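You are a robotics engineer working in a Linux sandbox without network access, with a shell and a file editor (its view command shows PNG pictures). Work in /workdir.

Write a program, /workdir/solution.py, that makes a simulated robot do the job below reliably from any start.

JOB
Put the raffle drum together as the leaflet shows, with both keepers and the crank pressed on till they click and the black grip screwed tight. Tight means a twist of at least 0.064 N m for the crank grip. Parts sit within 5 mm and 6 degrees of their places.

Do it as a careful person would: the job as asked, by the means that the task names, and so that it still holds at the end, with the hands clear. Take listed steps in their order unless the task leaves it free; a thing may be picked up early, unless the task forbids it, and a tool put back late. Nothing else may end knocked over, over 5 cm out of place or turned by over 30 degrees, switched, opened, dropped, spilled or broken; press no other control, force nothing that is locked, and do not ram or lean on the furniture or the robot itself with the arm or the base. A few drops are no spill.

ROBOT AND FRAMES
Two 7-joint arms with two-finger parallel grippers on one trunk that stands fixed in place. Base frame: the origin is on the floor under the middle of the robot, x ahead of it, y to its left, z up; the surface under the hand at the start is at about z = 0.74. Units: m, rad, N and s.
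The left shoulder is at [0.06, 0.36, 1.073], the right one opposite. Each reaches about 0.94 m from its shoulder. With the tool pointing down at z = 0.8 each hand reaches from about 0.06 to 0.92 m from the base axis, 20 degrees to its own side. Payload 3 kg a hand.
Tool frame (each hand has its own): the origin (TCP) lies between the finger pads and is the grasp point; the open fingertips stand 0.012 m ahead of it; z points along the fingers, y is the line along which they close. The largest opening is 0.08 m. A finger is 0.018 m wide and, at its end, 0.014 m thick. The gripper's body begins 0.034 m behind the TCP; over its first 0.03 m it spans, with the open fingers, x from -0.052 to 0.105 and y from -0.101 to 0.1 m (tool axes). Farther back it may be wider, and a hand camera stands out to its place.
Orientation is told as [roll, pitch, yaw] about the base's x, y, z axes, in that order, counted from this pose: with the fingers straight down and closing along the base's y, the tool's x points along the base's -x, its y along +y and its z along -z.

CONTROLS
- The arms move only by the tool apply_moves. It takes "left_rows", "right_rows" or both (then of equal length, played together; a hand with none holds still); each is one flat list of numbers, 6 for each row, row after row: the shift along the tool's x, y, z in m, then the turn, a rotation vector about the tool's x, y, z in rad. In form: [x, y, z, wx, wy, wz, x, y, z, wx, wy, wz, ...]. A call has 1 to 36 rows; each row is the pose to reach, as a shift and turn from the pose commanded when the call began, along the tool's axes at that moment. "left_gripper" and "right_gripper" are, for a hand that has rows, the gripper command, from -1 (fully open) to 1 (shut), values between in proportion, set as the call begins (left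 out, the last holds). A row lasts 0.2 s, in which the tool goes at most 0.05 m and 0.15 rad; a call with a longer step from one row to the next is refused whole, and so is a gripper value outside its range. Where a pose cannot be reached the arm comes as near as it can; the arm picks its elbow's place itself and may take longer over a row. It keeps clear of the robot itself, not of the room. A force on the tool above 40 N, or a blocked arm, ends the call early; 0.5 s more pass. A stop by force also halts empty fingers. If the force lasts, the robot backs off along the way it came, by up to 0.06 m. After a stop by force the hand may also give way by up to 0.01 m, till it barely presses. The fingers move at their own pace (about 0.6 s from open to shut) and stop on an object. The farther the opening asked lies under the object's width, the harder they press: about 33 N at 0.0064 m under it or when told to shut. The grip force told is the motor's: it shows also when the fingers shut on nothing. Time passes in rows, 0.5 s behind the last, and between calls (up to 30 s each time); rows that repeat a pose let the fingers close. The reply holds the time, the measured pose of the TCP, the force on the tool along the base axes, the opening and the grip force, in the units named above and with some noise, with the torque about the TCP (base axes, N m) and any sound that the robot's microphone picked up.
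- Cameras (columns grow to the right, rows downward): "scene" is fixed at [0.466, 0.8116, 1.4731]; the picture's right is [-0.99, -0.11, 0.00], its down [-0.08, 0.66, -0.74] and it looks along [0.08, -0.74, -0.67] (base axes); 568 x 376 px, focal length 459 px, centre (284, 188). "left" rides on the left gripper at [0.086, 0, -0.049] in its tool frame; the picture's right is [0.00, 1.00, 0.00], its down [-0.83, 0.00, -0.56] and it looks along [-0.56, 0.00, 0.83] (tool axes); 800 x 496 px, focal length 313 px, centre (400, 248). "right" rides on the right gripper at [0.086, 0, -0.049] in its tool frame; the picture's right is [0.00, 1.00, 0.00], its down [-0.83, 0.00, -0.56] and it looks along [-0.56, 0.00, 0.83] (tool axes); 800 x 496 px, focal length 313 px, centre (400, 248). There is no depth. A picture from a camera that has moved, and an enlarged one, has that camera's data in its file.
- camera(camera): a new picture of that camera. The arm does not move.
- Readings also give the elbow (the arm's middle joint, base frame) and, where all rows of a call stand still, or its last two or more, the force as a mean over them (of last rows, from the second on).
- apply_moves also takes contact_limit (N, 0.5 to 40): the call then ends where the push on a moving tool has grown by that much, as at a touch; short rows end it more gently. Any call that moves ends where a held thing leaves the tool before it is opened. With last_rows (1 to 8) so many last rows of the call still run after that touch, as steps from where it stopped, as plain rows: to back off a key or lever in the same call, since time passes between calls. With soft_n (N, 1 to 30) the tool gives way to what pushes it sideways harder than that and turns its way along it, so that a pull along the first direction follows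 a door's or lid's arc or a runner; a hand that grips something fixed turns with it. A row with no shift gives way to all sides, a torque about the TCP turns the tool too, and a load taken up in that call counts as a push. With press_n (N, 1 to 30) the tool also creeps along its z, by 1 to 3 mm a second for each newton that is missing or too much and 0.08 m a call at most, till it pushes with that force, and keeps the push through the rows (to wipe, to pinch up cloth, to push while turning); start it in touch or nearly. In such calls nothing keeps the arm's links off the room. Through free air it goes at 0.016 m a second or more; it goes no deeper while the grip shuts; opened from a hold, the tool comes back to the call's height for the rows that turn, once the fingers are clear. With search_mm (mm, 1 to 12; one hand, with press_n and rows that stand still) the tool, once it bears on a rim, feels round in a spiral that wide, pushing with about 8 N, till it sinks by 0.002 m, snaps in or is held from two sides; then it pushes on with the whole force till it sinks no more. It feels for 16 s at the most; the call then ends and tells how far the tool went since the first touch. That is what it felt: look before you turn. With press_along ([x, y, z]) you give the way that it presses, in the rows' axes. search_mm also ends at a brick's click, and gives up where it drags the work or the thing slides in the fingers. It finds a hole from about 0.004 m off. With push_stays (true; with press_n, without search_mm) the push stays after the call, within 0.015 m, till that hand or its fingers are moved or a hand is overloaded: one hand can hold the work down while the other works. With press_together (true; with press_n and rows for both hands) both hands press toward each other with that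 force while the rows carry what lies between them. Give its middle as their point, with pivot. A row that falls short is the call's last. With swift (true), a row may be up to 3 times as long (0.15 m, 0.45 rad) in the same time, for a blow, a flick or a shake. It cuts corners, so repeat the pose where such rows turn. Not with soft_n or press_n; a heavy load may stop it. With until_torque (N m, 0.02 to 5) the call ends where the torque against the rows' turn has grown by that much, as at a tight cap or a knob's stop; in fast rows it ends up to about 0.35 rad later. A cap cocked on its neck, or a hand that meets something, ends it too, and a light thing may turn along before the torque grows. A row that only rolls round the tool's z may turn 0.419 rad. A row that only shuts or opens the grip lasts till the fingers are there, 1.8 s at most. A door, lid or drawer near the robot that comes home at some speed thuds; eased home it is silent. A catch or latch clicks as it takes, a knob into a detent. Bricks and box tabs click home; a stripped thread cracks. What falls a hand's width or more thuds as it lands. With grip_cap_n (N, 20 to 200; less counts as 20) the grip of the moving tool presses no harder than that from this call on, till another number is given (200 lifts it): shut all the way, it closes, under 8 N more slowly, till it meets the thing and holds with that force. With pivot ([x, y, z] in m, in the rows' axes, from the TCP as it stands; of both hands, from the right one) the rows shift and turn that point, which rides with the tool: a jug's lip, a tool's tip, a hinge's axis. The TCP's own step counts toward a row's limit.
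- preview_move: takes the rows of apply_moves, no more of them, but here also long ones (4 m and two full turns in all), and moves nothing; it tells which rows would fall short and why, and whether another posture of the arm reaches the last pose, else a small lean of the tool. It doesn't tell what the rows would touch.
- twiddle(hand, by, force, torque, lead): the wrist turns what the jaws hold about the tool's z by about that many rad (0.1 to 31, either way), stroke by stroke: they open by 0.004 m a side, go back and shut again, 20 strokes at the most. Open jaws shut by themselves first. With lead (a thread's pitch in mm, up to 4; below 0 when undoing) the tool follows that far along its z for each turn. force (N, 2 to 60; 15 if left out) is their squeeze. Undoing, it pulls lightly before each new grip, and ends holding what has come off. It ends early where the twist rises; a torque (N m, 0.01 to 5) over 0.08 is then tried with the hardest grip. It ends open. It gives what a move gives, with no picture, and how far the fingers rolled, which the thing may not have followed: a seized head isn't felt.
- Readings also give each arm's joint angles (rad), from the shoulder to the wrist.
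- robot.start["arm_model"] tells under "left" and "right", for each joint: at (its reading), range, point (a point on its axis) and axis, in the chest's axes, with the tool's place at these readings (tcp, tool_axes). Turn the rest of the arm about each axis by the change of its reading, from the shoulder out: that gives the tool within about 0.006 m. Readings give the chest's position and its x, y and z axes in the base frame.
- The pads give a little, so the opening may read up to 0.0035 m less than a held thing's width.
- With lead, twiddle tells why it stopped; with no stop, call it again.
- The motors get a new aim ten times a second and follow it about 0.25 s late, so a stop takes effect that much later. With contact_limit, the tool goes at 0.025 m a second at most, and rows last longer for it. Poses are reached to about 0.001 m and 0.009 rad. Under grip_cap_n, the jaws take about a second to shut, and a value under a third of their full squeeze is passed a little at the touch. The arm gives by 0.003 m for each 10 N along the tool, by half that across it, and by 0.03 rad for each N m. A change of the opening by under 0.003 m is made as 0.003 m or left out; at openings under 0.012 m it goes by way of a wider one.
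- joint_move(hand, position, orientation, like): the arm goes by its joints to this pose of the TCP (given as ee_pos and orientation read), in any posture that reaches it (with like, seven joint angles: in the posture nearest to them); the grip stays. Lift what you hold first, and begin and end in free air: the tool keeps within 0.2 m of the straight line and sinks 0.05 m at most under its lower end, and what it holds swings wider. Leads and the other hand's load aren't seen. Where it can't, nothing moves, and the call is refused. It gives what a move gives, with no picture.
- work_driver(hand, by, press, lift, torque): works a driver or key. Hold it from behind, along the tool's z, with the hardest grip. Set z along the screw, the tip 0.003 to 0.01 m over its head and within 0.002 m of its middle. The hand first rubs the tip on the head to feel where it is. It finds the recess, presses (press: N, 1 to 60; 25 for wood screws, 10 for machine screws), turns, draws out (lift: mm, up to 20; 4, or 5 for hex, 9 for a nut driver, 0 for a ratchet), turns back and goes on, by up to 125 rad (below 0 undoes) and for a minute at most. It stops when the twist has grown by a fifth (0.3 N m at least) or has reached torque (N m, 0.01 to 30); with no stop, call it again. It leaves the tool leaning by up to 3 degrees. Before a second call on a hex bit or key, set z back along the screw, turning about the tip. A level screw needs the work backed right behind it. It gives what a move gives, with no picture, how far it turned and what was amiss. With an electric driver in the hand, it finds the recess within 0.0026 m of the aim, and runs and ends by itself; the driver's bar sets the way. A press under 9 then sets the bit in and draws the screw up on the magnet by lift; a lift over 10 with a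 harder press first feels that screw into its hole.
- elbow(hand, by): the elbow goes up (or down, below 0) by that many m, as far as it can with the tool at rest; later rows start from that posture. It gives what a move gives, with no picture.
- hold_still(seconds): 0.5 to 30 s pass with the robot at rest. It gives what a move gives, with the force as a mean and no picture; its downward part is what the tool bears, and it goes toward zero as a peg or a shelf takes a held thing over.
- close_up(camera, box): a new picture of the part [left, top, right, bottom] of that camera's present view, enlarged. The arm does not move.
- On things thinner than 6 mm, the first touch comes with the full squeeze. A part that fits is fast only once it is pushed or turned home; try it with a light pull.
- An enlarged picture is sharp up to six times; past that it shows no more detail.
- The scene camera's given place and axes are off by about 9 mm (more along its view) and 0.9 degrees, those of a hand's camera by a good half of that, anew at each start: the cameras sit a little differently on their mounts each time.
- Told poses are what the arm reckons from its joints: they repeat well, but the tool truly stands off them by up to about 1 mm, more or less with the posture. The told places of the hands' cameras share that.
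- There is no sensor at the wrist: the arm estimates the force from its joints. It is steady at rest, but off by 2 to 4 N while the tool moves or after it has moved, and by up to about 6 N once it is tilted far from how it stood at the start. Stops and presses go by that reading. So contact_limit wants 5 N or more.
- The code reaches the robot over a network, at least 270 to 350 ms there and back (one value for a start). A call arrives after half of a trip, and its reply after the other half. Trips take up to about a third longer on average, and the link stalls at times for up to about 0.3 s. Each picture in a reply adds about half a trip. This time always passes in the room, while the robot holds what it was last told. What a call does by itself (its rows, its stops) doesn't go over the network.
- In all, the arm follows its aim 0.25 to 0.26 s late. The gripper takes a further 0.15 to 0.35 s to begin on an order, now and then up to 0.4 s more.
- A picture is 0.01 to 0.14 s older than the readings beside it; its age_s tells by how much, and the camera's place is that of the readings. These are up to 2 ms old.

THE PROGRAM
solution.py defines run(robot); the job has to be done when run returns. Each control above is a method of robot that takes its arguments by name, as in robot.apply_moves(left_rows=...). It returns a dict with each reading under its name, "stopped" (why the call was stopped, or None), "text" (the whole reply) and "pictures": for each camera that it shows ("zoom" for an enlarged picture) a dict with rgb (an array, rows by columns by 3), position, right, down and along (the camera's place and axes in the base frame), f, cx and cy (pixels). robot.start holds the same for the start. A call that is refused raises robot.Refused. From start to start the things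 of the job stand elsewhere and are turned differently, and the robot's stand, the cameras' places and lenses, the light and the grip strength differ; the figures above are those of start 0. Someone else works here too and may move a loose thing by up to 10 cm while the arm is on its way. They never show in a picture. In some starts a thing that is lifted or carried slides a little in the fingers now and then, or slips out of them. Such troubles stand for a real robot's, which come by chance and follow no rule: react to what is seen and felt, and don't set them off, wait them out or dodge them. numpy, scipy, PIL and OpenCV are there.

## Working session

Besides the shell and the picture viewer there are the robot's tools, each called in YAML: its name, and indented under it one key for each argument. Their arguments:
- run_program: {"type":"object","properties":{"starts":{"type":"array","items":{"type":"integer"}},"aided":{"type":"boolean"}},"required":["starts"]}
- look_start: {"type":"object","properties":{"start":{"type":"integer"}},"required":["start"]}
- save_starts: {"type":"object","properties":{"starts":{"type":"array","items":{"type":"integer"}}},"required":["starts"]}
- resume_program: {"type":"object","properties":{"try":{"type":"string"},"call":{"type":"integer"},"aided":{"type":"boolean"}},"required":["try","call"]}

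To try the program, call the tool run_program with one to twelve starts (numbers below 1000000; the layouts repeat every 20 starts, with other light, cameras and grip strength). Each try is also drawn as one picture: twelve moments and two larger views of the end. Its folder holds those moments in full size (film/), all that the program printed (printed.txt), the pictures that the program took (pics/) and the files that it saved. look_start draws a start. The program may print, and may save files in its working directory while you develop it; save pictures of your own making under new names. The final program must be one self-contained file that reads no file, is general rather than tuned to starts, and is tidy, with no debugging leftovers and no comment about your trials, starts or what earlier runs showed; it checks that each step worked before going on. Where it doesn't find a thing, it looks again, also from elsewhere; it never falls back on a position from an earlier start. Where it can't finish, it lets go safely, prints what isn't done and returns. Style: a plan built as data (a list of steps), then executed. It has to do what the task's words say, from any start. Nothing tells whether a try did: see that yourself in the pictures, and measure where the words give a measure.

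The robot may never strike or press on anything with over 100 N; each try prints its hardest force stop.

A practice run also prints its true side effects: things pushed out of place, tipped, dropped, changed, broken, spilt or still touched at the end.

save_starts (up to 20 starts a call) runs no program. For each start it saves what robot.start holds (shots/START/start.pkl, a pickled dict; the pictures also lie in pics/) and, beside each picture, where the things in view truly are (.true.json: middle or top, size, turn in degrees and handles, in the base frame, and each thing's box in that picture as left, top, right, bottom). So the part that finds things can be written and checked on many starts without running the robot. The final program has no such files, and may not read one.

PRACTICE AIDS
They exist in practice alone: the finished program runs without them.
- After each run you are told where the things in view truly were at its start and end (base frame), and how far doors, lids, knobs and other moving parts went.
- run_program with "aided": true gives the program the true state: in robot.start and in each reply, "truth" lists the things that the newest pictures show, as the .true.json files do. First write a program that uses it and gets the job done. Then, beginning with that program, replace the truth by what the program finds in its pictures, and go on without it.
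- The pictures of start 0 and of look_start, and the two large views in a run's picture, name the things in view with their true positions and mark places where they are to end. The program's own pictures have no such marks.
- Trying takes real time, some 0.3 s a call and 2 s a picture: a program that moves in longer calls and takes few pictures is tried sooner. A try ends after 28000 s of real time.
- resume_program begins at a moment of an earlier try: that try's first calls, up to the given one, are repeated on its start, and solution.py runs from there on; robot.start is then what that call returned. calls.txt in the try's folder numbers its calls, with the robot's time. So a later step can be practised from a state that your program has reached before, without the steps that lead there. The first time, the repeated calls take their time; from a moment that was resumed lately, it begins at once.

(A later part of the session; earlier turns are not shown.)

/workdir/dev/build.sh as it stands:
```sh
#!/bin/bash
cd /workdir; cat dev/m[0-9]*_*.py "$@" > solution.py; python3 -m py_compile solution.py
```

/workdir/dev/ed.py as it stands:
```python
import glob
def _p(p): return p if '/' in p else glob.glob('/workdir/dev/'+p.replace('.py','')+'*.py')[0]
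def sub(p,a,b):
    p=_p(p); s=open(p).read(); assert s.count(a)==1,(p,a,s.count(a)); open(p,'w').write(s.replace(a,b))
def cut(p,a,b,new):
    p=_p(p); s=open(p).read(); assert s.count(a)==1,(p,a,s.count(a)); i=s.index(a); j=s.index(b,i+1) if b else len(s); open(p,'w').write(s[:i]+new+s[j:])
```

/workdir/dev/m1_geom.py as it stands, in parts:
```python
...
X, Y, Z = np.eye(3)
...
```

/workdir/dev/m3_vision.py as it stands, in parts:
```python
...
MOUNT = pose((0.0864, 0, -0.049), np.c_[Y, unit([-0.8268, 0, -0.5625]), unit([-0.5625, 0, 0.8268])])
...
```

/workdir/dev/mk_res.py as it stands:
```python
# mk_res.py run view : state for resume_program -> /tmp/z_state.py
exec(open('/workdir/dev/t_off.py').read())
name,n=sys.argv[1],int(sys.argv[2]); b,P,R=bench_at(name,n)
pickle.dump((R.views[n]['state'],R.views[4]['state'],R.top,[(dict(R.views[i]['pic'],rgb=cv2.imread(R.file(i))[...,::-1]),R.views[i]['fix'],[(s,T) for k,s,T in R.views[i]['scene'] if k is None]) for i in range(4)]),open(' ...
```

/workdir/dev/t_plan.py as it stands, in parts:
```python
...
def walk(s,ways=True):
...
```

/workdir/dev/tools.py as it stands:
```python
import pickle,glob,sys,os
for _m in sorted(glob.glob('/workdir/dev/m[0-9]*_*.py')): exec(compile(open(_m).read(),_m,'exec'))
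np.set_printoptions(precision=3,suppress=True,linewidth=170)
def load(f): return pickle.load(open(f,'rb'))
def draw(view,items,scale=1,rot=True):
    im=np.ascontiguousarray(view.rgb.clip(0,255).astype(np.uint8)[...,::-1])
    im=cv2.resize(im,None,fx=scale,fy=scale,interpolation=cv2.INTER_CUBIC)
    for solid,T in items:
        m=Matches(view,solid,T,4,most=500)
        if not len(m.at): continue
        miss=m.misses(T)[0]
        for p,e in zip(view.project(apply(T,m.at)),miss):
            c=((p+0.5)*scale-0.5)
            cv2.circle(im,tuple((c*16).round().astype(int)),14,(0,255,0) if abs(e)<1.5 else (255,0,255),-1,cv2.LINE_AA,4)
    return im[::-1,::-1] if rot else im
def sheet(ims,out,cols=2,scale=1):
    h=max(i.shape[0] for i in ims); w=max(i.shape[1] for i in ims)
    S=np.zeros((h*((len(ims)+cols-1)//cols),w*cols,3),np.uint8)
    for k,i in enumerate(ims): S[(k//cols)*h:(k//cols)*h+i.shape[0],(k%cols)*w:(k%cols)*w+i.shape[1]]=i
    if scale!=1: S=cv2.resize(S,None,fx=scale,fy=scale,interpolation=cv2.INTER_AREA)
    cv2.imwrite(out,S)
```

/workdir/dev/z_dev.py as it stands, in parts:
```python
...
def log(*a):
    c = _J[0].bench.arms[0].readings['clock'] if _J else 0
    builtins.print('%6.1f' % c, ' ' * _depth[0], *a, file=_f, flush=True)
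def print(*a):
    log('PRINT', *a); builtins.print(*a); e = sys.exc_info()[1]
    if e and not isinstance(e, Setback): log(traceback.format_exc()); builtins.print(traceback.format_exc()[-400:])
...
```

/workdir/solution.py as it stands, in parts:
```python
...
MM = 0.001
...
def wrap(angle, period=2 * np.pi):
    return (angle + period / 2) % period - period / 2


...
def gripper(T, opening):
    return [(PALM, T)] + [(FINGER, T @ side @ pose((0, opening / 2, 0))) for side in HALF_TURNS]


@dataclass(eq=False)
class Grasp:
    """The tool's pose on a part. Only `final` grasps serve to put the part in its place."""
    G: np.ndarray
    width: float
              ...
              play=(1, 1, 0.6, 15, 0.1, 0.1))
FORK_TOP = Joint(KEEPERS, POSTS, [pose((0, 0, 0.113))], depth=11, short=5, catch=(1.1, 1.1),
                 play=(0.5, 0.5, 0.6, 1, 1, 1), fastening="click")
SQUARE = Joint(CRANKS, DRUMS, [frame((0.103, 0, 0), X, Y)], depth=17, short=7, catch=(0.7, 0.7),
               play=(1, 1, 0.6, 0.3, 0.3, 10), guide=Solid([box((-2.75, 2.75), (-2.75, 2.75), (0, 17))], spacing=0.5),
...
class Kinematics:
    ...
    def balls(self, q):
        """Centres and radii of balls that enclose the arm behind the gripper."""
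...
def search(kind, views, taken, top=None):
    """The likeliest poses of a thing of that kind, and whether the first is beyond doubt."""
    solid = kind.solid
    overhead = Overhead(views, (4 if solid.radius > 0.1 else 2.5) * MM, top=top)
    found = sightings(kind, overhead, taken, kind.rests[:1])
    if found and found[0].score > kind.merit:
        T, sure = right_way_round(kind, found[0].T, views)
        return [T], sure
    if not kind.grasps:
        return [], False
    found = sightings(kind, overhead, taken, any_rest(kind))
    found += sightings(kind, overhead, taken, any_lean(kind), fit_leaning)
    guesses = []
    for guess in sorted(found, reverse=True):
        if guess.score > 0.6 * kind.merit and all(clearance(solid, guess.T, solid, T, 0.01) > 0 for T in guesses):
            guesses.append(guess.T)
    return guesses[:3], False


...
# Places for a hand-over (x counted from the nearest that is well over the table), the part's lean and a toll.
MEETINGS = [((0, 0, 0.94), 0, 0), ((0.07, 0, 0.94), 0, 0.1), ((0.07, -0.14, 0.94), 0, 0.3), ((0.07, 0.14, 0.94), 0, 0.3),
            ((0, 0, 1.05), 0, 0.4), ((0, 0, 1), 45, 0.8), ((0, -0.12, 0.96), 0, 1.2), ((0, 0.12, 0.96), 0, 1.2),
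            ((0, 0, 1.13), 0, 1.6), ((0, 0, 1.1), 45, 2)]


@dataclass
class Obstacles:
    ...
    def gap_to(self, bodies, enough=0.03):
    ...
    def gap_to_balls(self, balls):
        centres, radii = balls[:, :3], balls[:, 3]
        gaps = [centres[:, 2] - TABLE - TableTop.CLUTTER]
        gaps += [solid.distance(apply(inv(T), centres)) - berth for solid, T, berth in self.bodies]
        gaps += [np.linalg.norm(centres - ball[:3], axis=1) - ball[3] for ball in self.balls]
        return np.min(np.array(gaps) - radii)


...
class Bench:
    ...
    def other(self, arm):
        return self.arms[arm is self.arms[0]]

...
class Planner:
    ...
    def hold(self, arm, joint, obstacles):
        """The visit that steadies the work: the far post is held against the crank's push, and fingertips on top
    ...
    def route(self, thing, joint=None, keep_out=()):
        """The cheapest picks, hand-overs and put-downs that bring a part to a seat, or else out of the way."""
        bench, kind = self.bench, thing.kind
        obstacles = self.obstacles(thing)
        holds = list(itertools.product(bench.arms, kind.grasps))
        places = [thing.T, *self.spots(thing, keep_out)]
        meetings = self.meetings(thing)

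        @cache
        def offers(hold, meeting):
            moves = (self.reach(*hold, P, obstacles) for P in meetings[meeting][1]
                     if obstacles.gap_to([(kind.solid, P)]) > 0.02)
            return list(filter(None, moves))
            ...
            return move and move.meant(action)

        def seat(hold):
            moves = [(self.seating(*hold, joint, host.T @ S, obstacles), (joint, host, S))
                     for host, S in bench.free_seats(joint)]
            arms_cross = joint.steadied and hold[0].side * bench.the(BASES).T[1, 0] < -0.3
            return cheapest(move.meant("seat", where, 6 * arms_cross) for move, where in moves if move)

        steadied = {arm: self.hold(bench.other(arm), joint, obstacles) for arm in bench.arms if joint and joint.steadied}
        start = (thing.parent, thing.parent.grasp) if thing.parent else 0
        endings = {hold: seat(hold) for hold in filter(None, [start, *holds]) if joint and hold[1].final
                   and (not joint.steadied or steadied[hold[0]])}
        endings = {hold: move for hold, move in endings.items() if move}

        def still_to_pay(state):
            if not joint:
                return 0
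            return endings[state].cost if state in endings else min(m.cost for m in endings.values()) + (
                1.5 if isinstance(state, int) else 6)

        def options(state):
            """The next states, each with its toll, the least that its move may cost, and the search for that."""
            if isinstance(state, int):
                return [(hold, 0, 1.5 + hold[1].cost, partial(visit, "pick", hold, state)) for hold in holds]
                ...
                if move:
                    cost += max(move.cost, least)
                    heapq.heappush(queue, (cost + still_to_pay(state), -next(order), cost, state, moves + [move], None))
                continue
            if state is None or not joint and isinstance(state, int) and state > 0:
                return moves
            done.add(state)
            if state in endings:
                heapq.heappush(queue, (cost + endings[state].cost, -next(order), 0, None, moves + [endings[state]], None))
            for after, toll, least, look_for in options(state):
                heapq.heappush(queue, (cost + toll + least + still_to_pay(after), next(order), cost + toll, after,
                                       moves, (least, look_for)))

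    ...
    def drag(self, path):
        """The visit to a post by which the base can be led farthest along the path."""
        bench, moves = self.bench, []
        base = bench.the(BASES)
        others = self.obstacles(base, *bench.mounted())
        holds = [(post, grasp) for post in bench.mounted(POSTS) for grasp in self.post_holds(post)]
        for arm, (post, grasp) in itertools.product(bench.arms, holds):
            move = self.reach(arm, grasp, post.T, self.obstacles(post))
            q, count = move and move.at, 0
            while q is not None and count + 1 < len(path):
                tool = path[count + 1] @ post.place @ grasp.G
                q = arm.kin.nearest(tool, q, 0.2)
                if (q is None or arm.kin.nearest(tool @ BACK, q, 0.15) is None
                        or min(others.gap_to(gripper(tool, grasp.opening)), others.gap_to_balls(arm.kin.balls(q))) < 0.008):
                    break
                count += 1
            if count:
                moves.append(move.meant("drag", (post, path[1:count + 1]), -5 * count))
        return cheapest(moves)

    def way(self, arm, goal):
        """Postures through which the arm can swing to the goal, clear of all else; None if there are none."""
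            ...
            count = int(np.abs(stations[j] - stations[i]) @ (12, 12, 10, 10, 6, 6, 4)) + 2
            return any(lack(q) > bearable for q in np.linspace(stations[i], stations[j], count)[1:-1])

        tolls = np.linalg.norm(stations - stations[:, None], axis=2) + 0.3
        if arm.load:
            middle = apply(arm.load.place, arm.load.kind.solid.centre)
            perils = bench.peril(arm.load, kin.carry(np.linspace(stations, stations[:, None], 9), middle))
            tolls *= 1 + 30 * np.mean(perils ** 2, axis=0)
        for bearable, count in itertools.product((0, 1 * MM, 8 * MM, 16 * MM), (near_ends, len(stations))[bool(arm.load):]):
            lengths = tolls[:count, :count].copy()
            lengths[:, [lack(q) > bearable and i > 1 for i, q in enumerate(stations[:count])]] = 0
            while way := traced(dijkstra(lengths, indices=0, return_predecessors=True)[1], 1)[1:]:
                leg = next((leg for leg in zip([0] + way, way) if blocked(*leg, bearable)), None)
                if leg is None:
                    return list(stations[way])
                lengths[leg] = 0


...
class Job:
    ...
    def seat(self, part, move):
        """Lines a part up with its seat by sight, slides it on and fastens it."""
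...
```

```bash
cd /workdir && export OMP_NUM_THREADS=1 OPENBLAS_NUM_THREADS=1 && grep "search\|examine\|PICK\|SEAT\|PRINT\|END" runs/037_start240/log.txt | cut -c1-150; for s in 245 249; do grep -m1 -B88 "doesn't go in" runs/036_start$s/log.txt | grep height | awk '{printf "%s ",$3}'; echo; grep -m1 -B140 "doesn't go in" runs/036_start$s/log.txt | grep "touch.*stopped" | head -2 | cut -c1-120;  grep -A70 "doesn't go in" runs/036_start$s/log.txt | grep "sight post\|load keeper\|height\|sight drum\|PRESS" | head -11| cut -c1-150; done; python dev/rec.py 036_start245 39 40; cp pics/a.png pics/b.png; python dev/rec.py 036_start249 50 51; python -c "
import cv2,numpy as np
cv2.imwrite('pics/a.png',np.vstack([cv2.imread('pics/b.png'),cv2.imread('pics/a.png')]))"
```

```text
 547.9   search keeper [[0.549, 0.232, 0.749], [0.57, 0.235, 0.748], [0.73, 0.251, 0.785]] False
 583.1   examine keeper [8, 9, 10, 11] False
 622.9   examine keeper [12, 13, 14, 15] False
 661.5   examine keeper [16, 17, 18, 19] ([0.741, 0.252, 0.765], [0.0, -0.0, 1.0])
 661.5   PICK keeper left g[] c2.6 at[0.741, 0.252, 0.765]
 705.1    PICK keeper left g[0] c0.2 at[0.66, 0.376, 0.741]
 720.2    SEAT keeper left g[0] c0.6 at[0.71, 0.056, 0.88]
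 749.6  PRINT The raffle drum is put together.
 749.6  END real 260 cpu 64 views 28
11.3 11.1 11.2 11.3 11.4 11.2 11.4 11.0 11.3 11.1 11.2 11.0 11.0 11.2 11.1 11.2 11.1 11.4 11.2 11.2 11.0 10.9 
 399.6     . r touch [-0.2 -0.0 -13.5 | 0.1 -0.0 -0.0] F [0.4, 0.5, 1.7] w35.5 stopped in row 7 (right hand): the force 
 403.6     . r touch [-0.3 0.2 -14.3 | 0.1 -0.0 -0.0] F [-0.9, -1.0, 1.4] w35.5 stopped in row 5 (right hand): the force
 531.6   sight drum [42, 44] 0.84/0.90 [1.2 -0.9 -0.6 | 1.2 -0.1 0.0] seat[0.8 -0.3 -0.3 | -8.1 -0.0 0.0]
 531.6   sight post [42, 44] 0.96/0.78 [-0.0 0.0 0.7 | 0.2 -0.1 -1.3] seat[-0.0 -0.2 -0.1 | -0.1 0.2 -0.5]
 531.6   sight post [42, 44] 0.95/0.61 [0.9 0.8 -0.2 | -0.3 -0.2 0.1] seat[0.9 0.4 0.0 | -0.2 0.0 0.1]
 543.2     load keeper 45 0.92 1.00 [-0.6 -0.0 0.1 | 0.0 -0.5 0.9] vs grasp [-0.8 -0.3 0.2 | -0.5 -0.5 -1.1] SLID3
 543.2     sight post [45] 0.94/0.25 [0.2 1.1 0.2 | -0.3 0.4 0.6] seat[0.2 0.9 0.1 | -0.4 0.6 0.2]
 543.2     height 60.9
 548.4     load keeper 46 1.00 1.00 [-0.1 -0.0 0.0 | -0.1 0.0 0.1] vs grasp [-0.8 -0.4 0.2 | -0.6 -0.5 -1.0] 
 548.4     sight post [45, 46] 0.94/0.25 [-0.0 0.0 0.0 | 0.0 0.0 -0.0] seat[0.2 0.9 0.1 | -0.4 0.6 0.2]
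 548.4     height 18.8
 555.4     height 1.5
 555.4     PRESS_HOME right [-0. -0. -1.] 0
10.0 10.3 10.4 10.1 10.3 10.3 10.1 10.5 10.4 10.3 10.3 10.2 10.2 9.9 10.2 10.1 10.0 10.2 10.2 10.1 10.3 10.0 
 508.7     . r touch [-0.2 0.3 -13.1 | 0.1 -0.0 0.3] F [-2.9, 0.1, 0.7] w35.5 stopped in row 6 (right hand): the force o
 512.3     . r touch [1.0 -1.0 -13.3 | 0.1 -0.0 -0.2] F [-2.4, -0.6, 1.5] w35.5 stopped in row 4 (right hand): the force
 639.8   sight drum [53, 55] 0.83/0.93 [0.2 1.2 -0.1 | 8.5 -0.1 0.1] seat[-0.6 0.5 -0.4 | 9.4 -0.1 0.1]
 639.8   sight post [53, 55] 0.96/0.89 [-0.3 0.9 -0.7 | -0.2 -0.1 0.8] seat[-0.0 0.5 -0.4 | 0.0 -0.2 0.4]
 639.8   sight post [53, 55] 0.95/0.31 [-0.1 0.6 -1.2 | -0.2 -0.2 -0.6] seat[-0.0 0.6 -0.4 | -0.3 -0.1 -0.0]
 648.5     load keeper 56 0.83 0.88 [-0.3 -0.2 1.2 | -0.3 -0.1 -0.1] vs grasp [-1.6 -0.2 2.0 | -0.5 -0.2 -0.2] SLID3
 648.5     sight post [56] 0.95/0.46 [0.2 0.5 0.7 | -0.0 -0.1 0.2] seat[0.2 1.2 0.3 | -0.3 -0.2 0.1]
 648.5     height 58.0
 652.5     load keeper 57 0.90 0.90 [-0.0 -0.0 -0.0 | -0.1 0.0 -0.3] vs grasp [-1.6 -0.2 2.0 | -0.7 -0.2 -0.5] 
 652.5     sight post [56, 57] 0.94/0.46 [0.1 -0.1 0.1 | 0.0 0.0 0.1] seat[0.3 1.1 0.4 | -0.3 -0.2 0.2]
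 652.5     height 19.1
 658.5     height 10.2
 664.0     height 0.8
```

View /workdir/pics/a.png

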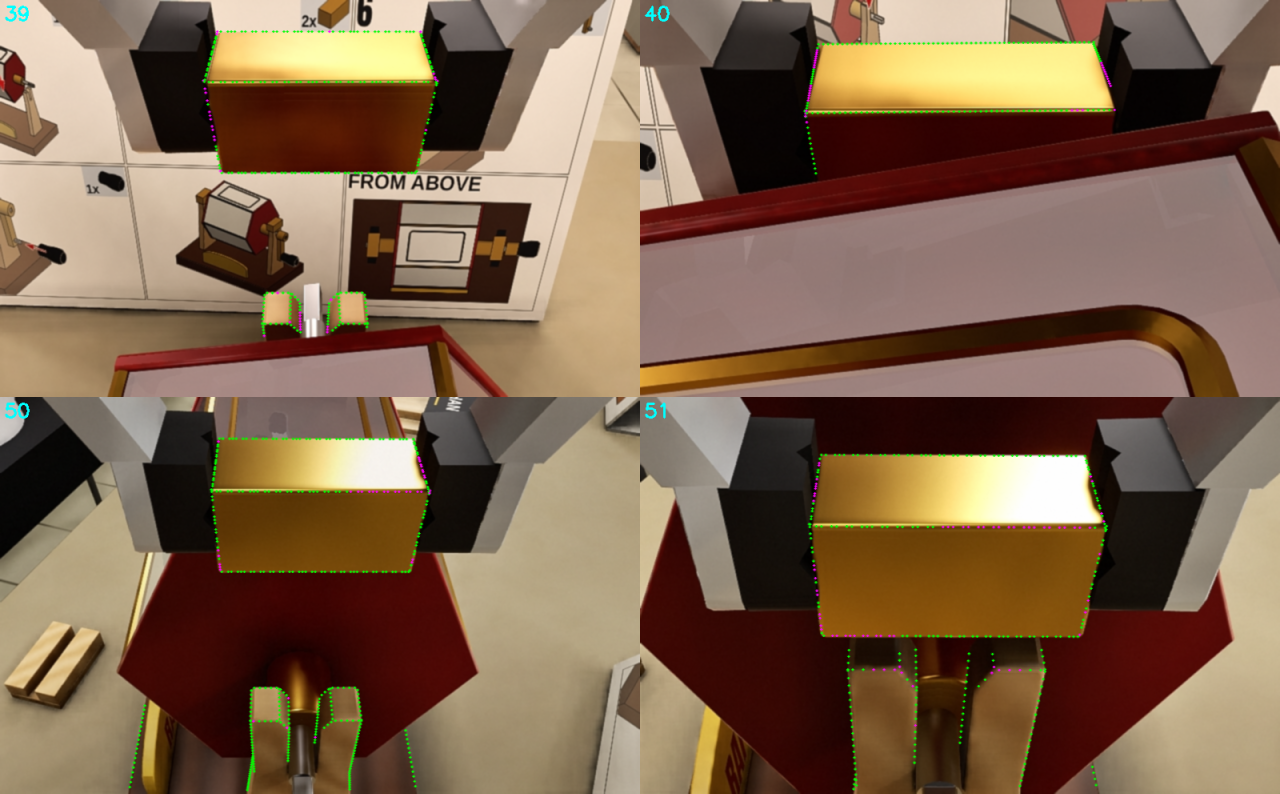

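```bash
cd /workdir && cat > dev/t_feel.py <<'E'
import glob,re,sys,collections
C=collections.defaultdict(list); Y=[]
for d in sorted(sum((glob.glob('/workdir/runs/'+a) for a in sys.argv[1:]),[])):
    t=open(d+'/log.txt').read()
    for m in re.finditer(r'SEAT (\w+) .*?\n(.*?)(?=PRINT|BRING|MOUNT|SURVEY|TIGHTEN)',t,re.S):
        h=[float(x) for x in re.findall(r'height (\S+)',m.group(2))][2:]
        if h: C[m.group(1)].append(len(h))
        if m.group(1)=='keeper' and h:
            y=re.findall(r'load keeper \d+ \S+ \S+ \[.*?(\S+)\] vs grasp \[.*?(\S+)\]',m.group(2)); Y.append((abs(float(y[-1][1])),len(h),d[-6:],y))
for k,v in C.items(): print(k,sorted(collections.Counter(v).items()))
for y in sorted(Y)[::-1][:10]: print(y)
E
python dev/t_feel.py '02[89]*' '03[036]*'
```

```text
post [(1, 102), (2, 5), (3, 1), (9, 1)]
sign [(1, 34), (2, 9), (3, 3), (4, 4), (5, 1), (6, 1), (8, 1), (14, 1), (29, 1)]
drum [(1, 53), (7, 1)]
keeper [(1, 87), (2, 9), (3, 6), (4, 1), (29, 2)]
crank [(1, 48), (3, 1)]
grip [(1, 6), (2, 23), (3, 13), (4, 1), (11, 2)]
(2.1, 29, 'art245', [('0.0', '0.0'), ('-2.1', '-2.1')])
(1.5, 1, 'art138', [('-0.5', '-0.5'), ('-1.0', '-1.5')])
(1.2, 2, 'art123', [('1.1', '1.1'), ('0.1', '1.2')])
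(1.0, 1, 'art245', [('0.9', '-1.1'), ('0.1', '-1.0')])
(0.9, 1, 'art251', [('-0.3', '-0.3'), ('-0.6', '-0.9')])
(0.8, 1, 'art221', [('0.5', '0.5'), ('0.3', '0.8')])
(0.8, 1, 'art123', [('-0.5', '-0.5'), ('-0.3', '-0.8')])
(0.7, 3, 'art244', [('-0.7', '-0.7'), ('0.1', '-0.7')])
(0.7, 1, 'art253', [('0.6', '0.6'), ('0.2', '0.7')])
(0.7, 1, 'art241', [('0.6', '0.6'), ('0.0', '0.7')])
```

```bash
cd /workdir && export OMP_NUM_THREADS=1 OPENBLAS_NUM_THREADS=1 && python - <<'E'
exec(open('dev/ed.py').read())
sub('m2','catch=(1.1, 1.1)','catch=(0.7, 0.7)')
sub('m5','return guesses[:3], False','return guesses[:4], False')
E
dev/build.sh; (python dev/t_lost.py '030*' '036_start2[5]*' > /tmp/l1.txt 2>&1 &) ; (python dev/t_lost.py '033*' '036_start24[1-9]' > /tmp/l2.txt 2>&1 &) ; awk 'length>120{print FILENAME":"FNR}' dev/m[0-9]_*.py; python - <<'E'
import ast,re,collections
s=open('solution.py').read(); t=ast.parse(s)
names=collections.Counter(re.findall(r'[A-Za-z_]\w*',s))
for n in ast.walk(t):
    if isinstance(n,(ast.FunctionDef,ast.ClassDef)) and names[n.name]<2: print('unused def',n.name)
    if isinstance(n,ast.Name) and isinstance(n.ctx,ast.Store) and names[n.id]<2: print('unused var',n.id)
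    if isinstance(n,ast.alias) and names[n.asname or n.name]<2: print('unused import',n.name)
    if isinstance(n,ast.FunctionDef):
        st={x.id for x in ast.walk(n) if isinstance(x,ast.Name) and isinstance(x.ctx,ast.Store)}|{a.arg for a in n.args.args}
        ld={x.id for x in ast.walk(n) if isinstance(x,ast.Name) and isinstance(x.ctx,ast.Load)}
        if st-ld-{'_','self'}: print(n.name,st-ld-{'_','self'})
E
cat dev/m1_geom.py; sed -n 1,95p dev/m4_arm.py
```

```text
dev/m6_plan.py:8
dev/m6_plan.py:361
dev/m6_plan.py:398
dev/m6_plan.py:472
dev/m6_plan.py:528
unused def run
"""Puts the raffle drum together with two arms.

The parts are found, and every step is checked, by fitting drawings of the parts to the hand cameras'
pictures. The job itself is the list PLAN at the end of this file.
"""
import copy
import heapq
import itertools
from collections import Counter
from dataclasses import dataclass, field, replace
from functools import cache, cached_property, partial

import cv2
import numpy as np
from scipy.sparse import coo_matrix
from scipy.sparse.csgraph import dijkstra
from scipy.spatial import ConvexHull
from scipy.spatial.transform import Rotation

MM = 0.001
DEG = np.pi / 180
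X, Y, Z = np.eye(3)


# ---------------------------------------------------------------- poses and solids

def unit(v):
    v = np.asarray(v, float)
    return v / np.maximum(np.linalg.norm(v, axis=-1, keepdims=True), 1e-12)


def wrap(angle, period=2 * np.pi):
    return (angle + period / 2) % period - period / 2


def pose(position=(0, 0, 0), turn=(0, 0, 0)):
    """A 4x4 pose from a position and a rotation vector or matrix."""
    T = np.eye(4)
    T[:3, :3] = turn if np.ndim(turn) == 2 else cv2.Rodrigues(np.array(turn, float))[0]
    T[:3, 3] = position
    return T


def frame(position, z, x):
    """The pose with the given z axis whose x axis is nearest to the given one."""
    z = unit(z)
    y = unit(np.cross(z, x))
    return pose(position, np.c_[np.cross(y, z), y, z])


def upright(T):
    return frame(T[:3, 3], Z, T[:3, 0])


def spin(axis, angle):
    return pose(turn=np.asarray(axis, float) * angle)


def inv(T):
    return pose(-T[:3, :3].T @ T[:3, 3], T[:3, :3].T)


def apply(T, points):
    return np.asarray(points, float) @ T[:3, :3].T + T[:3, 3]


def twist(T):
    return np.r_[T[:3, 3], Rotation.from_matrix(T[:3, :3]).as_rotvec()]


def gap(A, B):
    """Distance and angle between two poses."""
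    d = twist(inv(A) @ B)
    return np.linalg.norm(d[:3]), np.linalg.norm(d[3:])


def blend(A, B, share):
    d = twist(inv(A) @ B) * share
    return A @ pose(d[:3], d[3:])


def rolling(tool, roll):
    return [tool @ spin(Z, a) for a in np.linspace(0, roll, int(np.ceil(abs(roll) / 0.2)) + 1)[1:]]


def heading(v):
    return np.arctan2(v[1], v[0])


def turns(axis, angles):
    """Rotation matrices about the y (1) or z (2) axis."""
    c, s = np.cos(angles), np.sin(angles)
    R = np.zeros(np.shape(angles) + (3, 3))
    i, j = (axis + 1) % 3, (axis + 2) % 3
    R[..., axis, axis] = 1
    R[..., i, i] = R[..., j, j] = c
    R[..., i, j], R[..., j, i] = -s, s
    return R


def spread(points, count):
    """The indices of so many points, chosen far apart."""
    chosen, distance = [0], np.full(len(points), np.inf)
    while len(chosen) < min(count, len(points)):
        distance = np.minimum(distance, np.linalg.norm(points - points[chosen[-1]], axis=1))
        chosen.append(distance.argmax())
    return chosen


class Convex:
    """A convex piece, given by its corners and the radius of its edges in mm."""

    def __init__(self, corners, fillet=0.0):
        self.corners, self.fillet = np.asarray(corners, float) * MM, fillet * MM
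        hull = ConvexHull(self.corners)
        self.planes = np.unique(hull.equations.round(6) + 0.0, axis=0)
        self.edges = []
        for i, (simplex, others) in enumerate(zip(hull.simplices, hull.neighbors)):
            for k, j in enumerate(others):
                n1, n2 = hull.equations[[i, j], :3]
                if i < j and n1 @ n2 < 0.99999:
                    self.edges.append((*self.corners[np.delete(simplex, k)], n1, n2))

    def distance(self, points):
        return (points @ self.planes[:, :3].T + self.planes[:, 3]).max(-1)

    def blocks(self, eye, points, grow):
        """Which sight lines from the eye to the points pass through the piece."""
        at_eye = self.planes[:, :3] @ eye + self.planes[:, 3] - grow
        rate = (points - eye) @ self.planes[:, :3].T
        rate[np.abs(rate) < 1e-12] = 1e-12
        t = -at_eye / rate
        enter = np.where(rate < 0, t, 0).max(1).clip(min=0)
        return enter < np.where(rate > 0, t, 1).min(1).clip(max=1)


def box(xs, ys, zs, fillet=0.0):
    return Convex(list(itertools.product(xs, ys, zs)), fillet)


def prism(outline, axis, span, fillet=0.0):
    return Convex([np.insert(np.array(p, float), axis, s) for p in outline for s in span], fillet)


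def lathe(profile, axis, centre=(0, 0), sides=32):
    """A turned piece from (place along the axis, radius) pairs."""
    angles = np.arange(sides) * 2 * np.pi / sides
    ring = np.c_[np.cos(angles), np.sin(angles)]
    return Convex(np.vstack([np.insert(ring * r + centre, axis, s, axis=1) for s, r in profile]))


def opening(xs, ys, z, up=1):
    """The four rim edges of a rectangular hole in a face normal to z."""
    corners = np.array([(xs[0], ys[0], z), (xs[1], ys[0], z), (xs[1], ys[1], z), (xs[0], ys[1], z)]) * MM
    return [(a, b, Z * up, Z * up) for a, b in zip(corners, np.roll(corners, -1, 0))]


class Solid:
    """A union of convex pieces, with points along its edges for fitting it to pictures."""

    def __init__(self, pieces, rims=(), spacing=1.0):
        self.pieces = pieces
        self.corners = np.vstack([p.corners for p in pieces] + [rim[0] for rim in rims])
        self.centre = (self.corners.min(0) + self.corners.max(0)) / 2
        self.half_size = self.corners.max(0) - self.centre
        self.radius = np.linalg.norm(self.corners - self.centre, axis=1).max()
        blocks = []
        for owner, edges in [(p, p.edges) for p in pieces] + [(None, rims)] * bool(rims):
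            rows = []
            for a, b, n1, n2 in edges:
                count = max(1 if owner or not pieces else 12, round(np.linalg.norm(b - a) / (spacing * MM)))
                along = (np.arange(count)[:, None] + 0.5) / count
                shape = np.r_[unit(b - a), n1, n2, owner.fillet if owner else 0]
                rows.append(np.c_[a + along * (b - a), np.tile(shape, (count, 1))])
            rows = np.vstack(rows)
            at, n1, n2 = rows[:, :3], rows[:, 6:9], rows[:, 9:12]
            seam = np.zeros(len(rows), bool)
            cos = np.sum(n1 * n2, 1, keepdims=True)
            for other in pieces:
                if owner is not None and other is not owner:
                    for n, m in ((n1, n2), (n2, n1)):
                        seam |= other.distance(at + 0.05 * MM * (n - unit(m - cos * n))) < 0
            blocks.append(rows[~seam])
        self.at, self.along, self.n1, self.n2, self.fillet = np.hsplit(np.vstack(blocks), (3, 6, 9, 12))
        cos = np.sum(self.n1 * self.n2, 1)
        self.sharp = (cos < 0.8) & (self.fillet[:, 0] < 1.1 * MM) | (cos > 0.999999)

    @cached_property
    def probes(self):
        """Points spread over the edges, for measuring gaps."""
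        return np.vstack([self.corners[spread(self.corners, 40)], self.at[spread(self.at, 130)]])

    def distance(self, points):
        return np.min([piece.distance(points) for piece in self.pieces], axis=0)

    def hides(self, eye, points, grow):
        hidden = np.zeros(len(points), bool)
        for piece in self.pieces:
            hidden |= piece.blocks(eye, points, grow)
        return hidden

    def seen_edges(self, eye):
        """Edge points in sight of the eye, their directions, and which of them are outline."""
        sight = unit(eye - self.at)
        c1, c2 = np.sum(sight * self.n1, 1), np.sum(sight * self.n2, 1)
        outline = (c1 > 0) != (c2 > 0)
        chosen = np.flatnonzero(outline | (self.sharp & (np.minimum(c1, c2) > 0.12)))
        chosen = chosen[~self.hides(eye, self.at[chosen], -0.03 * MM)]
        n1, n2, along, outline = self.n1[chosen], self.n2[chosen], self.along[chosen], outline[chosen]
        across = np.cross(along, sight[chosen])
        outward = unit(np.where(outline[:, None], across * np.sum(across * (n1 + n2), 1, keepdims=True), n1 + n2))
        rounding = outward - (n1 + n2) / (1 + np.sum(n1 * n2, 1, keepdims=True))
        return self.at[chosen] + self.fillet[chosen] * rounding, along, outline


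def clearance(solid, T, other, S, enough):
    """The gap between two placed solids, or `enough` if it is wider."""
    M = inv(S) @ T
    if np.linalg.norm(apply(M, solid.centre) - other.centre) < solid.radius + other.radius + enough:
        for body, points in ((other, apply(M, solid.probes)), (solid, apply(inv(M), other.probes))):
            near = np.all(np.abs(points - body.centre) < body.half_size + max(enough, 0), axis=1)
            if near.any():
                enough = min(enough, body.distance(points[near]).min())
    return enough


# ---------------------------------------------------------------- the arms

DOWN = pose(turn=np.diag([-1.0, 1, -1]))


class Setback(Exception):
    """A check has failed; the step may be tried again."""


class Slide(Setback):
    """A part has slid so far in the fingers that its moves have to be planned anew."""


class Kinematics:
    """An arm whose joints turn about z, y, z, y, z, y, z when it stands straight up."""

    AXES = (2, 1, 2, 1, 2, 1, 2)

    def __init__(self, model, chest):
        points, axes = np.array(model["point"] + [model["tcp"]]), unit(model["axis"])
        for i, angle in enumerate(model["at"]):
            R = Rotation.from_rotvec(-angle * axes[i]).as_matrix()
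            points[i + 1:] = (points[i + 1:] - points[i]) @ R.T + points[i]
            axes[i + 1:] = axes[i + 1:] @ R.T
        self.signs = np.sign(axes[range(7), self.AXES])
        self.shoulder = points[0] + chest
        self.upper, self.fore, self.hand = (np.diff(points[[0, 3, 5, 7]], axis=0)) * (1, 0, 1)
        self.low, self.high = np.array(model["range"]).T

    def attitudes(self, q):
        return list(itertools.accumulate(map(turns, self.AXES, np.moveaxis(q * self.signs, -1, 0)), np.matmul))

    def carry(self, Q, point):
        """Where a point that rides with the tool is in each of many postures."""
        R = self.attitudes(Q)
        return self.shoulder + R[2] @ self.upper + R[3] @ self.fore + R[5] @ self.hand + R[6] @ point

    def links(self, q):
        """The poses of elbow, wrist and tool."""
        R = self.attitudes(q)
        elbow = self.shoulder + R[2] @ self.upper
        wrist = elbow + R[3] @ self.fore
        return pose(elbow, R[3]), pose(wrist, R[4]), pose(wrist + R[5] @ self.hand, R[6])

    def tool(self, q):
        return self.links(q)[2]

    def balls(self, q):
        """Centres and radii of balls that enclose the arm behind the gripper."""
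        elbow, wrist, tool = self.links(q)
        balls = [(elbow, (0, 0.035, 0), 0.075), (elbow, (0, -0.035, 0), 0.075)]
        balls += [(wrist, (0, 0, z), 0.062) for z in (-0.3, -0.22, 0)]
        balls += [(wrist, (0, side * y, z), r) for side in (-1, 1)
                  for y, z, r in ((0.075, 0, 0.055), (0.08, -0.07, 0.04), (0.06, -0.14, 0.04))]
        balls += [(tool, (0, 0, z), 0.052) for z in (-0.13, -0.17, -0.21, -0.24)]
        balls += [(tool, (0.045, side * 0.045, -0.125), 0.03) for side in (-1, 1)]
        return np.array([(*apply(T, centre), radius) for T, centre, radius in balls])

    def leeway(self, q):
        """How far (rad) postures are from the joints' ends and from the stretched arm."""
        return np.minimum(np.minimum(q - self.low, self.high - q).min(-1), (q[..., 3] - 0.55) * 0.7)

    def postures(self, T, leeway=0.05):
        """Joint angles that put the tool at T, sampled over the last joint's range."""
        q7 = np.tile(np.arange(self.low[6], self.high[6], 0.02) * self.signs[6], 2)
        branch = np.repeat([1, -1], len(q7) // 2)
        R6 = T[:3, :3] @ turns(2, -q7)
        reach = T[:3, 3] - R6 @ self.hand - self.shoulder
        l1, l2 = np.linalg.norm(self.upper), np.linalg.norm(self.fore)
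        with np.errstate(invalid="ignore"):
            bend = np.arccos((np.sum(reach ** 2, 1) - l1 ** 2 - l2 ** 2) / (2 * l1 * l2))
            q4 = bend + np.arctan2(*self.upper[::2]) - np.arctan2(*self.fore[::2])
            a = turns(1, -q4) @ self.upper + self.fore
            b = np.einsum("nji,nj->ni", R6, reach)
            q6 = branch * np.arccos(a[:, 2] / np.hypot(b[:, 0], b[:, 2])) - np.arctan2(b[:, 0], b[:, 2])
        c = np.einsum("nij,nj->ni", turns(1, q6), b)
        q5 = np.arctan2(a[:, 1], a[:, 0]) - np.arctan2(c[:, 1], c[:, 0])
        R3 = R6 @ turns(1, -q6) @ turns(2, -q5) @ turns(1, -q4)
        q = np.vstack([np.c_[np.arctan2(s * R3[:, 1, 2], s * R3[:, 0, 2]), s * np.arccos(R3[:, 2, 2].clip(-1, 1)),
                             np.arctan2(s * R3[:, 2, 1], -s * R3[:, 2, 0]), q4, q5, q6, q7] for s in (1, -1)])
        q = q[~np.isnan(q).any(1)] * self.signs
        middle = (self.low + self.high) / 2
        q = wrap(q - middle) + middle
        return q[self.leeway(q) > leeway]

    def nearest(self, T, q, leeway=0.05):
        """The posture for T that the arm takes when it comes from q on a short way, or None."""
        Q = self.postures(T, leeway)
        distance = np.linalg.norm(Q - q, axis=1)
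        if len(Q) and distance.min() < 0.5 + np.dot(gap(self.tool(q), T), (7, 1.5)):
            return Q[distance.argmin()]

    def easiest(self, T):
```

```bash
cd /workdir && export OMP_NUM_THREADS=1 OPENBLAS_NUM_THREADS=1 && python - <<'E'
exec(open('dev/ed.py').read())
cut('m6','MEETINGS = [','\n\n@dataclass\nclass Obstacles','''MEETINGS = [((0, 0, 0.94), 0, 0), ((0.07, 0, 0.94), 0, 0.1),
            ((0.07, -0.14, 0.94), 0, 0.3), ((0.07, 0.14, 0.94), 0, 0.3),
            ((0, 0, 1.05), 0, 0.4), ((0, 0, 1), 45, 0.8),
            ((0, -0.12, 0.96), 0, 1.2), ((0, 0.12, 0.96), 0, 1.2),
            ((0, 0, 1.13), 0, 1.6), ((0, 0, 1.1), 45, 2)]
''')
cut('m6','        steadied = {arm: self.hold(','        def still_to_pay','''        start = (thing.parent, thing.parent.grasp) if thing.parent else 0
        workers = [arm for arm in bench.arms
                   if joint and (not joint.steadied or self.hold(bench.other(arm), joint, obstacles))]
        endings = {hold: move for hold in filter(None, [start, *holds])
                   if hold[0] in workers and hold[1].final and (move := seat(hold))}

''')
sub('m6','''                heapq.heappush(queue, (cost + endings[state].cost, -next(order), 0, None, moves + [endings[state]], None))
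''','''                last = endings[state]
                heapq.heappush(queue, (cost + last.cost, -next(order), 0, None, moves + [last], None))
''')
sub('m6','''        """The cheapest picks, hand-overs and put-downs that bring a part to a seat, or else out of the way."""
''','''        """The cheapest picks, hand-overs and put-downs that bring a part to a seat, or else out of the way.

        A state of the search is the number of a place on the table, a hold (arm, grasp), or None once seated."""
''')
sub('m6','''                        or min(others.gap_to(gripper(tool, grasp.opening)), others.gap_to_balls(arm.kin.balls(q))) < 0.008):
''','''                        or others.gap_to(gripper(tool, grasp.opening)) < 8 * MM
                        or others.gap_to_balls(arm.kin.balls(q)) < 8 * MM):
''')
sub('m6','''        for bearable, count in itertools.product((0, 1 * MM, 8 * MM, 16 * MM), (near_ends, len(stations))[bool(arm.load):]):
''','''        counts = [len(stations)] if arm.load else [near_ends, len(stations)]
        for bearable, count in itertools.product((0, 1 * MM, 8 * MM, 16 * MM), counts):
''')
sub('m1','''def wrap(angle, period=2 * np.pi):
    return (angle + period / 2) % period - period / 2
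''','''def wrap(angle):
    return (angle + np.pi) % (2 * np.pi) - np.pi
''')
E
grep -n "wrap(" dev/m[0-9]_*.py | cut -c1-130; dev/build.sh; awk 'length>120' solution.py; sleep 240; cat /tmp/l1.txt /tmp/l2.txt | cut -c1-130
```

```text
dev/m1_geom.py:32:def wrap(angle):
dev/m4_arm.py:85:        q = wrap(q - middle) + middle
dev/m8_job.py:410:        return wrap(goal - np.arctan2(-up[1], up[2]))
dev/m8_job.py:430:        angle = move.detail + wrap(angle_to_go() - move.detail)
030_start122 post WAS ([0.664, -0.129, 0.748], [1.0, -0.0, 0.0]) 6s
    [ 0.664 -0.129  0.747] 1.61 ([0.664, -0.129, 0.748], [1.0, -0.0, 0.0])
030_start122 keeper WAS ([0.675, 0.536, 0.755], [0.0, 0.0, 1.0]) 4s
    [0.679 0.546 0.741] 1.79 ([0.675, 0.536, 0.755], [0.0, 0.0, 1.0])
030_start122 grip WAS ([0.823, 0.465, 0.745], [0.98, 0.05, 0.18]) 4s
    [0.819 0.463 0.751] 1.97 ([0.823, 0.465, 0.745], [0.98, 0.05, 0.18])
030_start123 drum WAS ([0.446, 0.347, 0.796], [0.0, -0.0, 1.0]) 5s
    [0.446 0.349 0.796] 1.10 ([0.446, 0.347, 0.796], [0.0, -0.0, 1.0])
030_start127 post WAS ([0.481, -0.224, 0.749], [1.0, 0.0, -0.0]) 6s
    [ 0.481 -0.224  0.747] 1.67 ([0.481, -0.224, 0.749], [1.0, 0.0, -0.0])
030_start135 drum WAS ([0.696, 0.341, 0.796], [-0.0, -0.0, 1.0]) 5s
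    [0.697 0.342 0.795] 1.37 ([0.696, 0.341, 0.796], [-0.0, -0.0, 1.0])
030_start138 crank WAS ([0.368, 0.008, 0.742], [0.0, 0.0, 1.0]) 10s
    [0.368 0.007 0.741] 2.21 ([0.368, 0.008, 0.742], [0.0, 0.0, 1.0])
036_start250 crank WAS ([0.503, -0.24, 0.742], [0.0, 0.0, 1.0]) 5s
    [ 0.503 -0.24   0.741] 2.06 ([0.503, -0.24, 0.742], [0.0, 0.0, 1.0])
036_start251 post WAS ([0.59, -0.224, 0.748], [1.0, 0.0, 0.0]) 6s
    [ 0.591 -0.224  0.747] 1.68 ([0.59, -0.224, 0.748], [1.0, 0.0, 0.0])
036_start251 grip WAS ([0.594, -0.234, 0.749], [0.99, -0.05, 0.16]) 5s
    [ 0.594 -0.234  0.75 ] 2.38 ([0.594, -0.234, 0.749], [0.99, -0.05, 0.16])
036_start251 grip WAS ([0.563, -0.111, 0.781], [0.0, 0.0, -1.0]) 11s
    [ 0.563 -0.111  0.781] 2.27 ([0.563, -0.111, 0.781], [0.0, 0.0, -1.0])
036_start256 sign WAS ([0.358, -0.054, 0.746], [-0.0, -0.0, 1.0]) 3s
    [ 0.359 -0.054  0.746] 2.66 ([0.358, -0.054, 0.746], [-0.0, -0.0, 1.0])
036_start258 crank WAS ([0.512, -0.061, 0.742], [0.0, 0.0, 1.0]) 6s
    [ 0.511 -0.061  0.742] 1.98 ([0.512, -0.061, 0.742], [0.0, 0.0, 1.0])
033_start203 post WAS ([0.579, -0.182, 0.748], [1.0, 0.0, 0.0]) 4s
    [ 0.58  -0.182  0.748] 1.72 ([0.579, -0.182, 0.748], [1.0, 0.0, 0.0])
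033_start209 drum WAS ([0.533, 0.336, 0.795], [-0.0, -0.0, 1.0]) 4s
    [0.532 0.338 0.795] 1.27 ([0.533, 0.336, 0.795], [-0.0, -0.0, 1.0])
033_start209 keeper WAS ([0.367, 0.111, 0.758], [-0.0, -0.0, -1.0]) 7s
    [0.367 0.111 0.741] 2.22 ([0.367, 0.111, 0.758], [-0.0, -0.0, -1.0])
033_start214 sign WAS ([0.428, 0.192, 0.745], [0.0, -0.0, 1.0]) 3s
    [0.428 0.193 0.746] 2.57 ([0.428, 0.192, 0.745], [0.0, -0.0, 1.0])
033_start214 drum WAS ([0.648, 0.339, 0.795], [0.0, -0.0, 1.0]) 5s
    [0.648 0.339 0.795] 1.20 ([0.648, 0.339, 0.795], [0.0, -0.0, 1.0])
033_start217 post WAS ([0.554, -0.1, 0.747], [1.0, 0.0, -0.0]) 6s
    [ 0.554 -0.1    0.748] 1.69 ([0.554, -0.1, 0.747], [1.0, 0.0, -0.0])
033_start217 drum WAS ([0.571, 0.393, 0.795], [-0.0, -0.0, 1.0]) 5s
    [0.571 0.394 0.796] 1.19 ([0.571, 0.393, 0.795], [-0.0, -0.0, 1.0])
033_start221 nothing  635.0   search grip False False
033_start221 nothing  717.0   search grip False False
033_start221 nothing  801.5   search grip False False
033_start221 nothing  883.4   search grip False False
033_start221 nothing  965.7   search grip False False
033_start222 post WAS ([0.646, -0.244, 0.748], [1.0, 0.0, -0.0]) 4s
    [ 0.647 -0.245  0.748] 1.76 ([0.646, -0.244, 0.748], [1.0, 0.0, -0.0])
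033_start222 keeper WAS ([0.522, 0.234, 0.752], [-1.0, -0.0, 0.0]) 4s
    [0.527 0.23  0.743] 2.28 ([0.522, 0.234, 0.752], [-1.0, -0.0, 0.0])
033_start232 post WAS ([0.591, -0.303, 0.751], [1.0, 0.0, 0.0]) 3s
    [ 0.59  -0.305  0.749] 1.70 ([0.591, -0.303, 0.751], [1.0, 0.0, 0.0])
033_start239 grip WAS ([0.585, -0.111, 0.751], [0.99, -0.0, 0.1]) 6s
    [ 0.586 -0.111  0.751] 2.15 ([0.585, -0.111, 0.751], [0.99, -0.0, 0.1])
036_start244 post WAS ([0.683, -0.149, 0.748], [1.0, 0.0, 0.0]) 4s
    [ 0.682 -0.149  0.748] 1.69 ([0.683, -0.149, 0.748], [1.0, 0.0, 0.0])
036_start249 drum WAS ([0.524, 0.331, 0.795], [-0.0, 0.0, 1.0]) 5s
```

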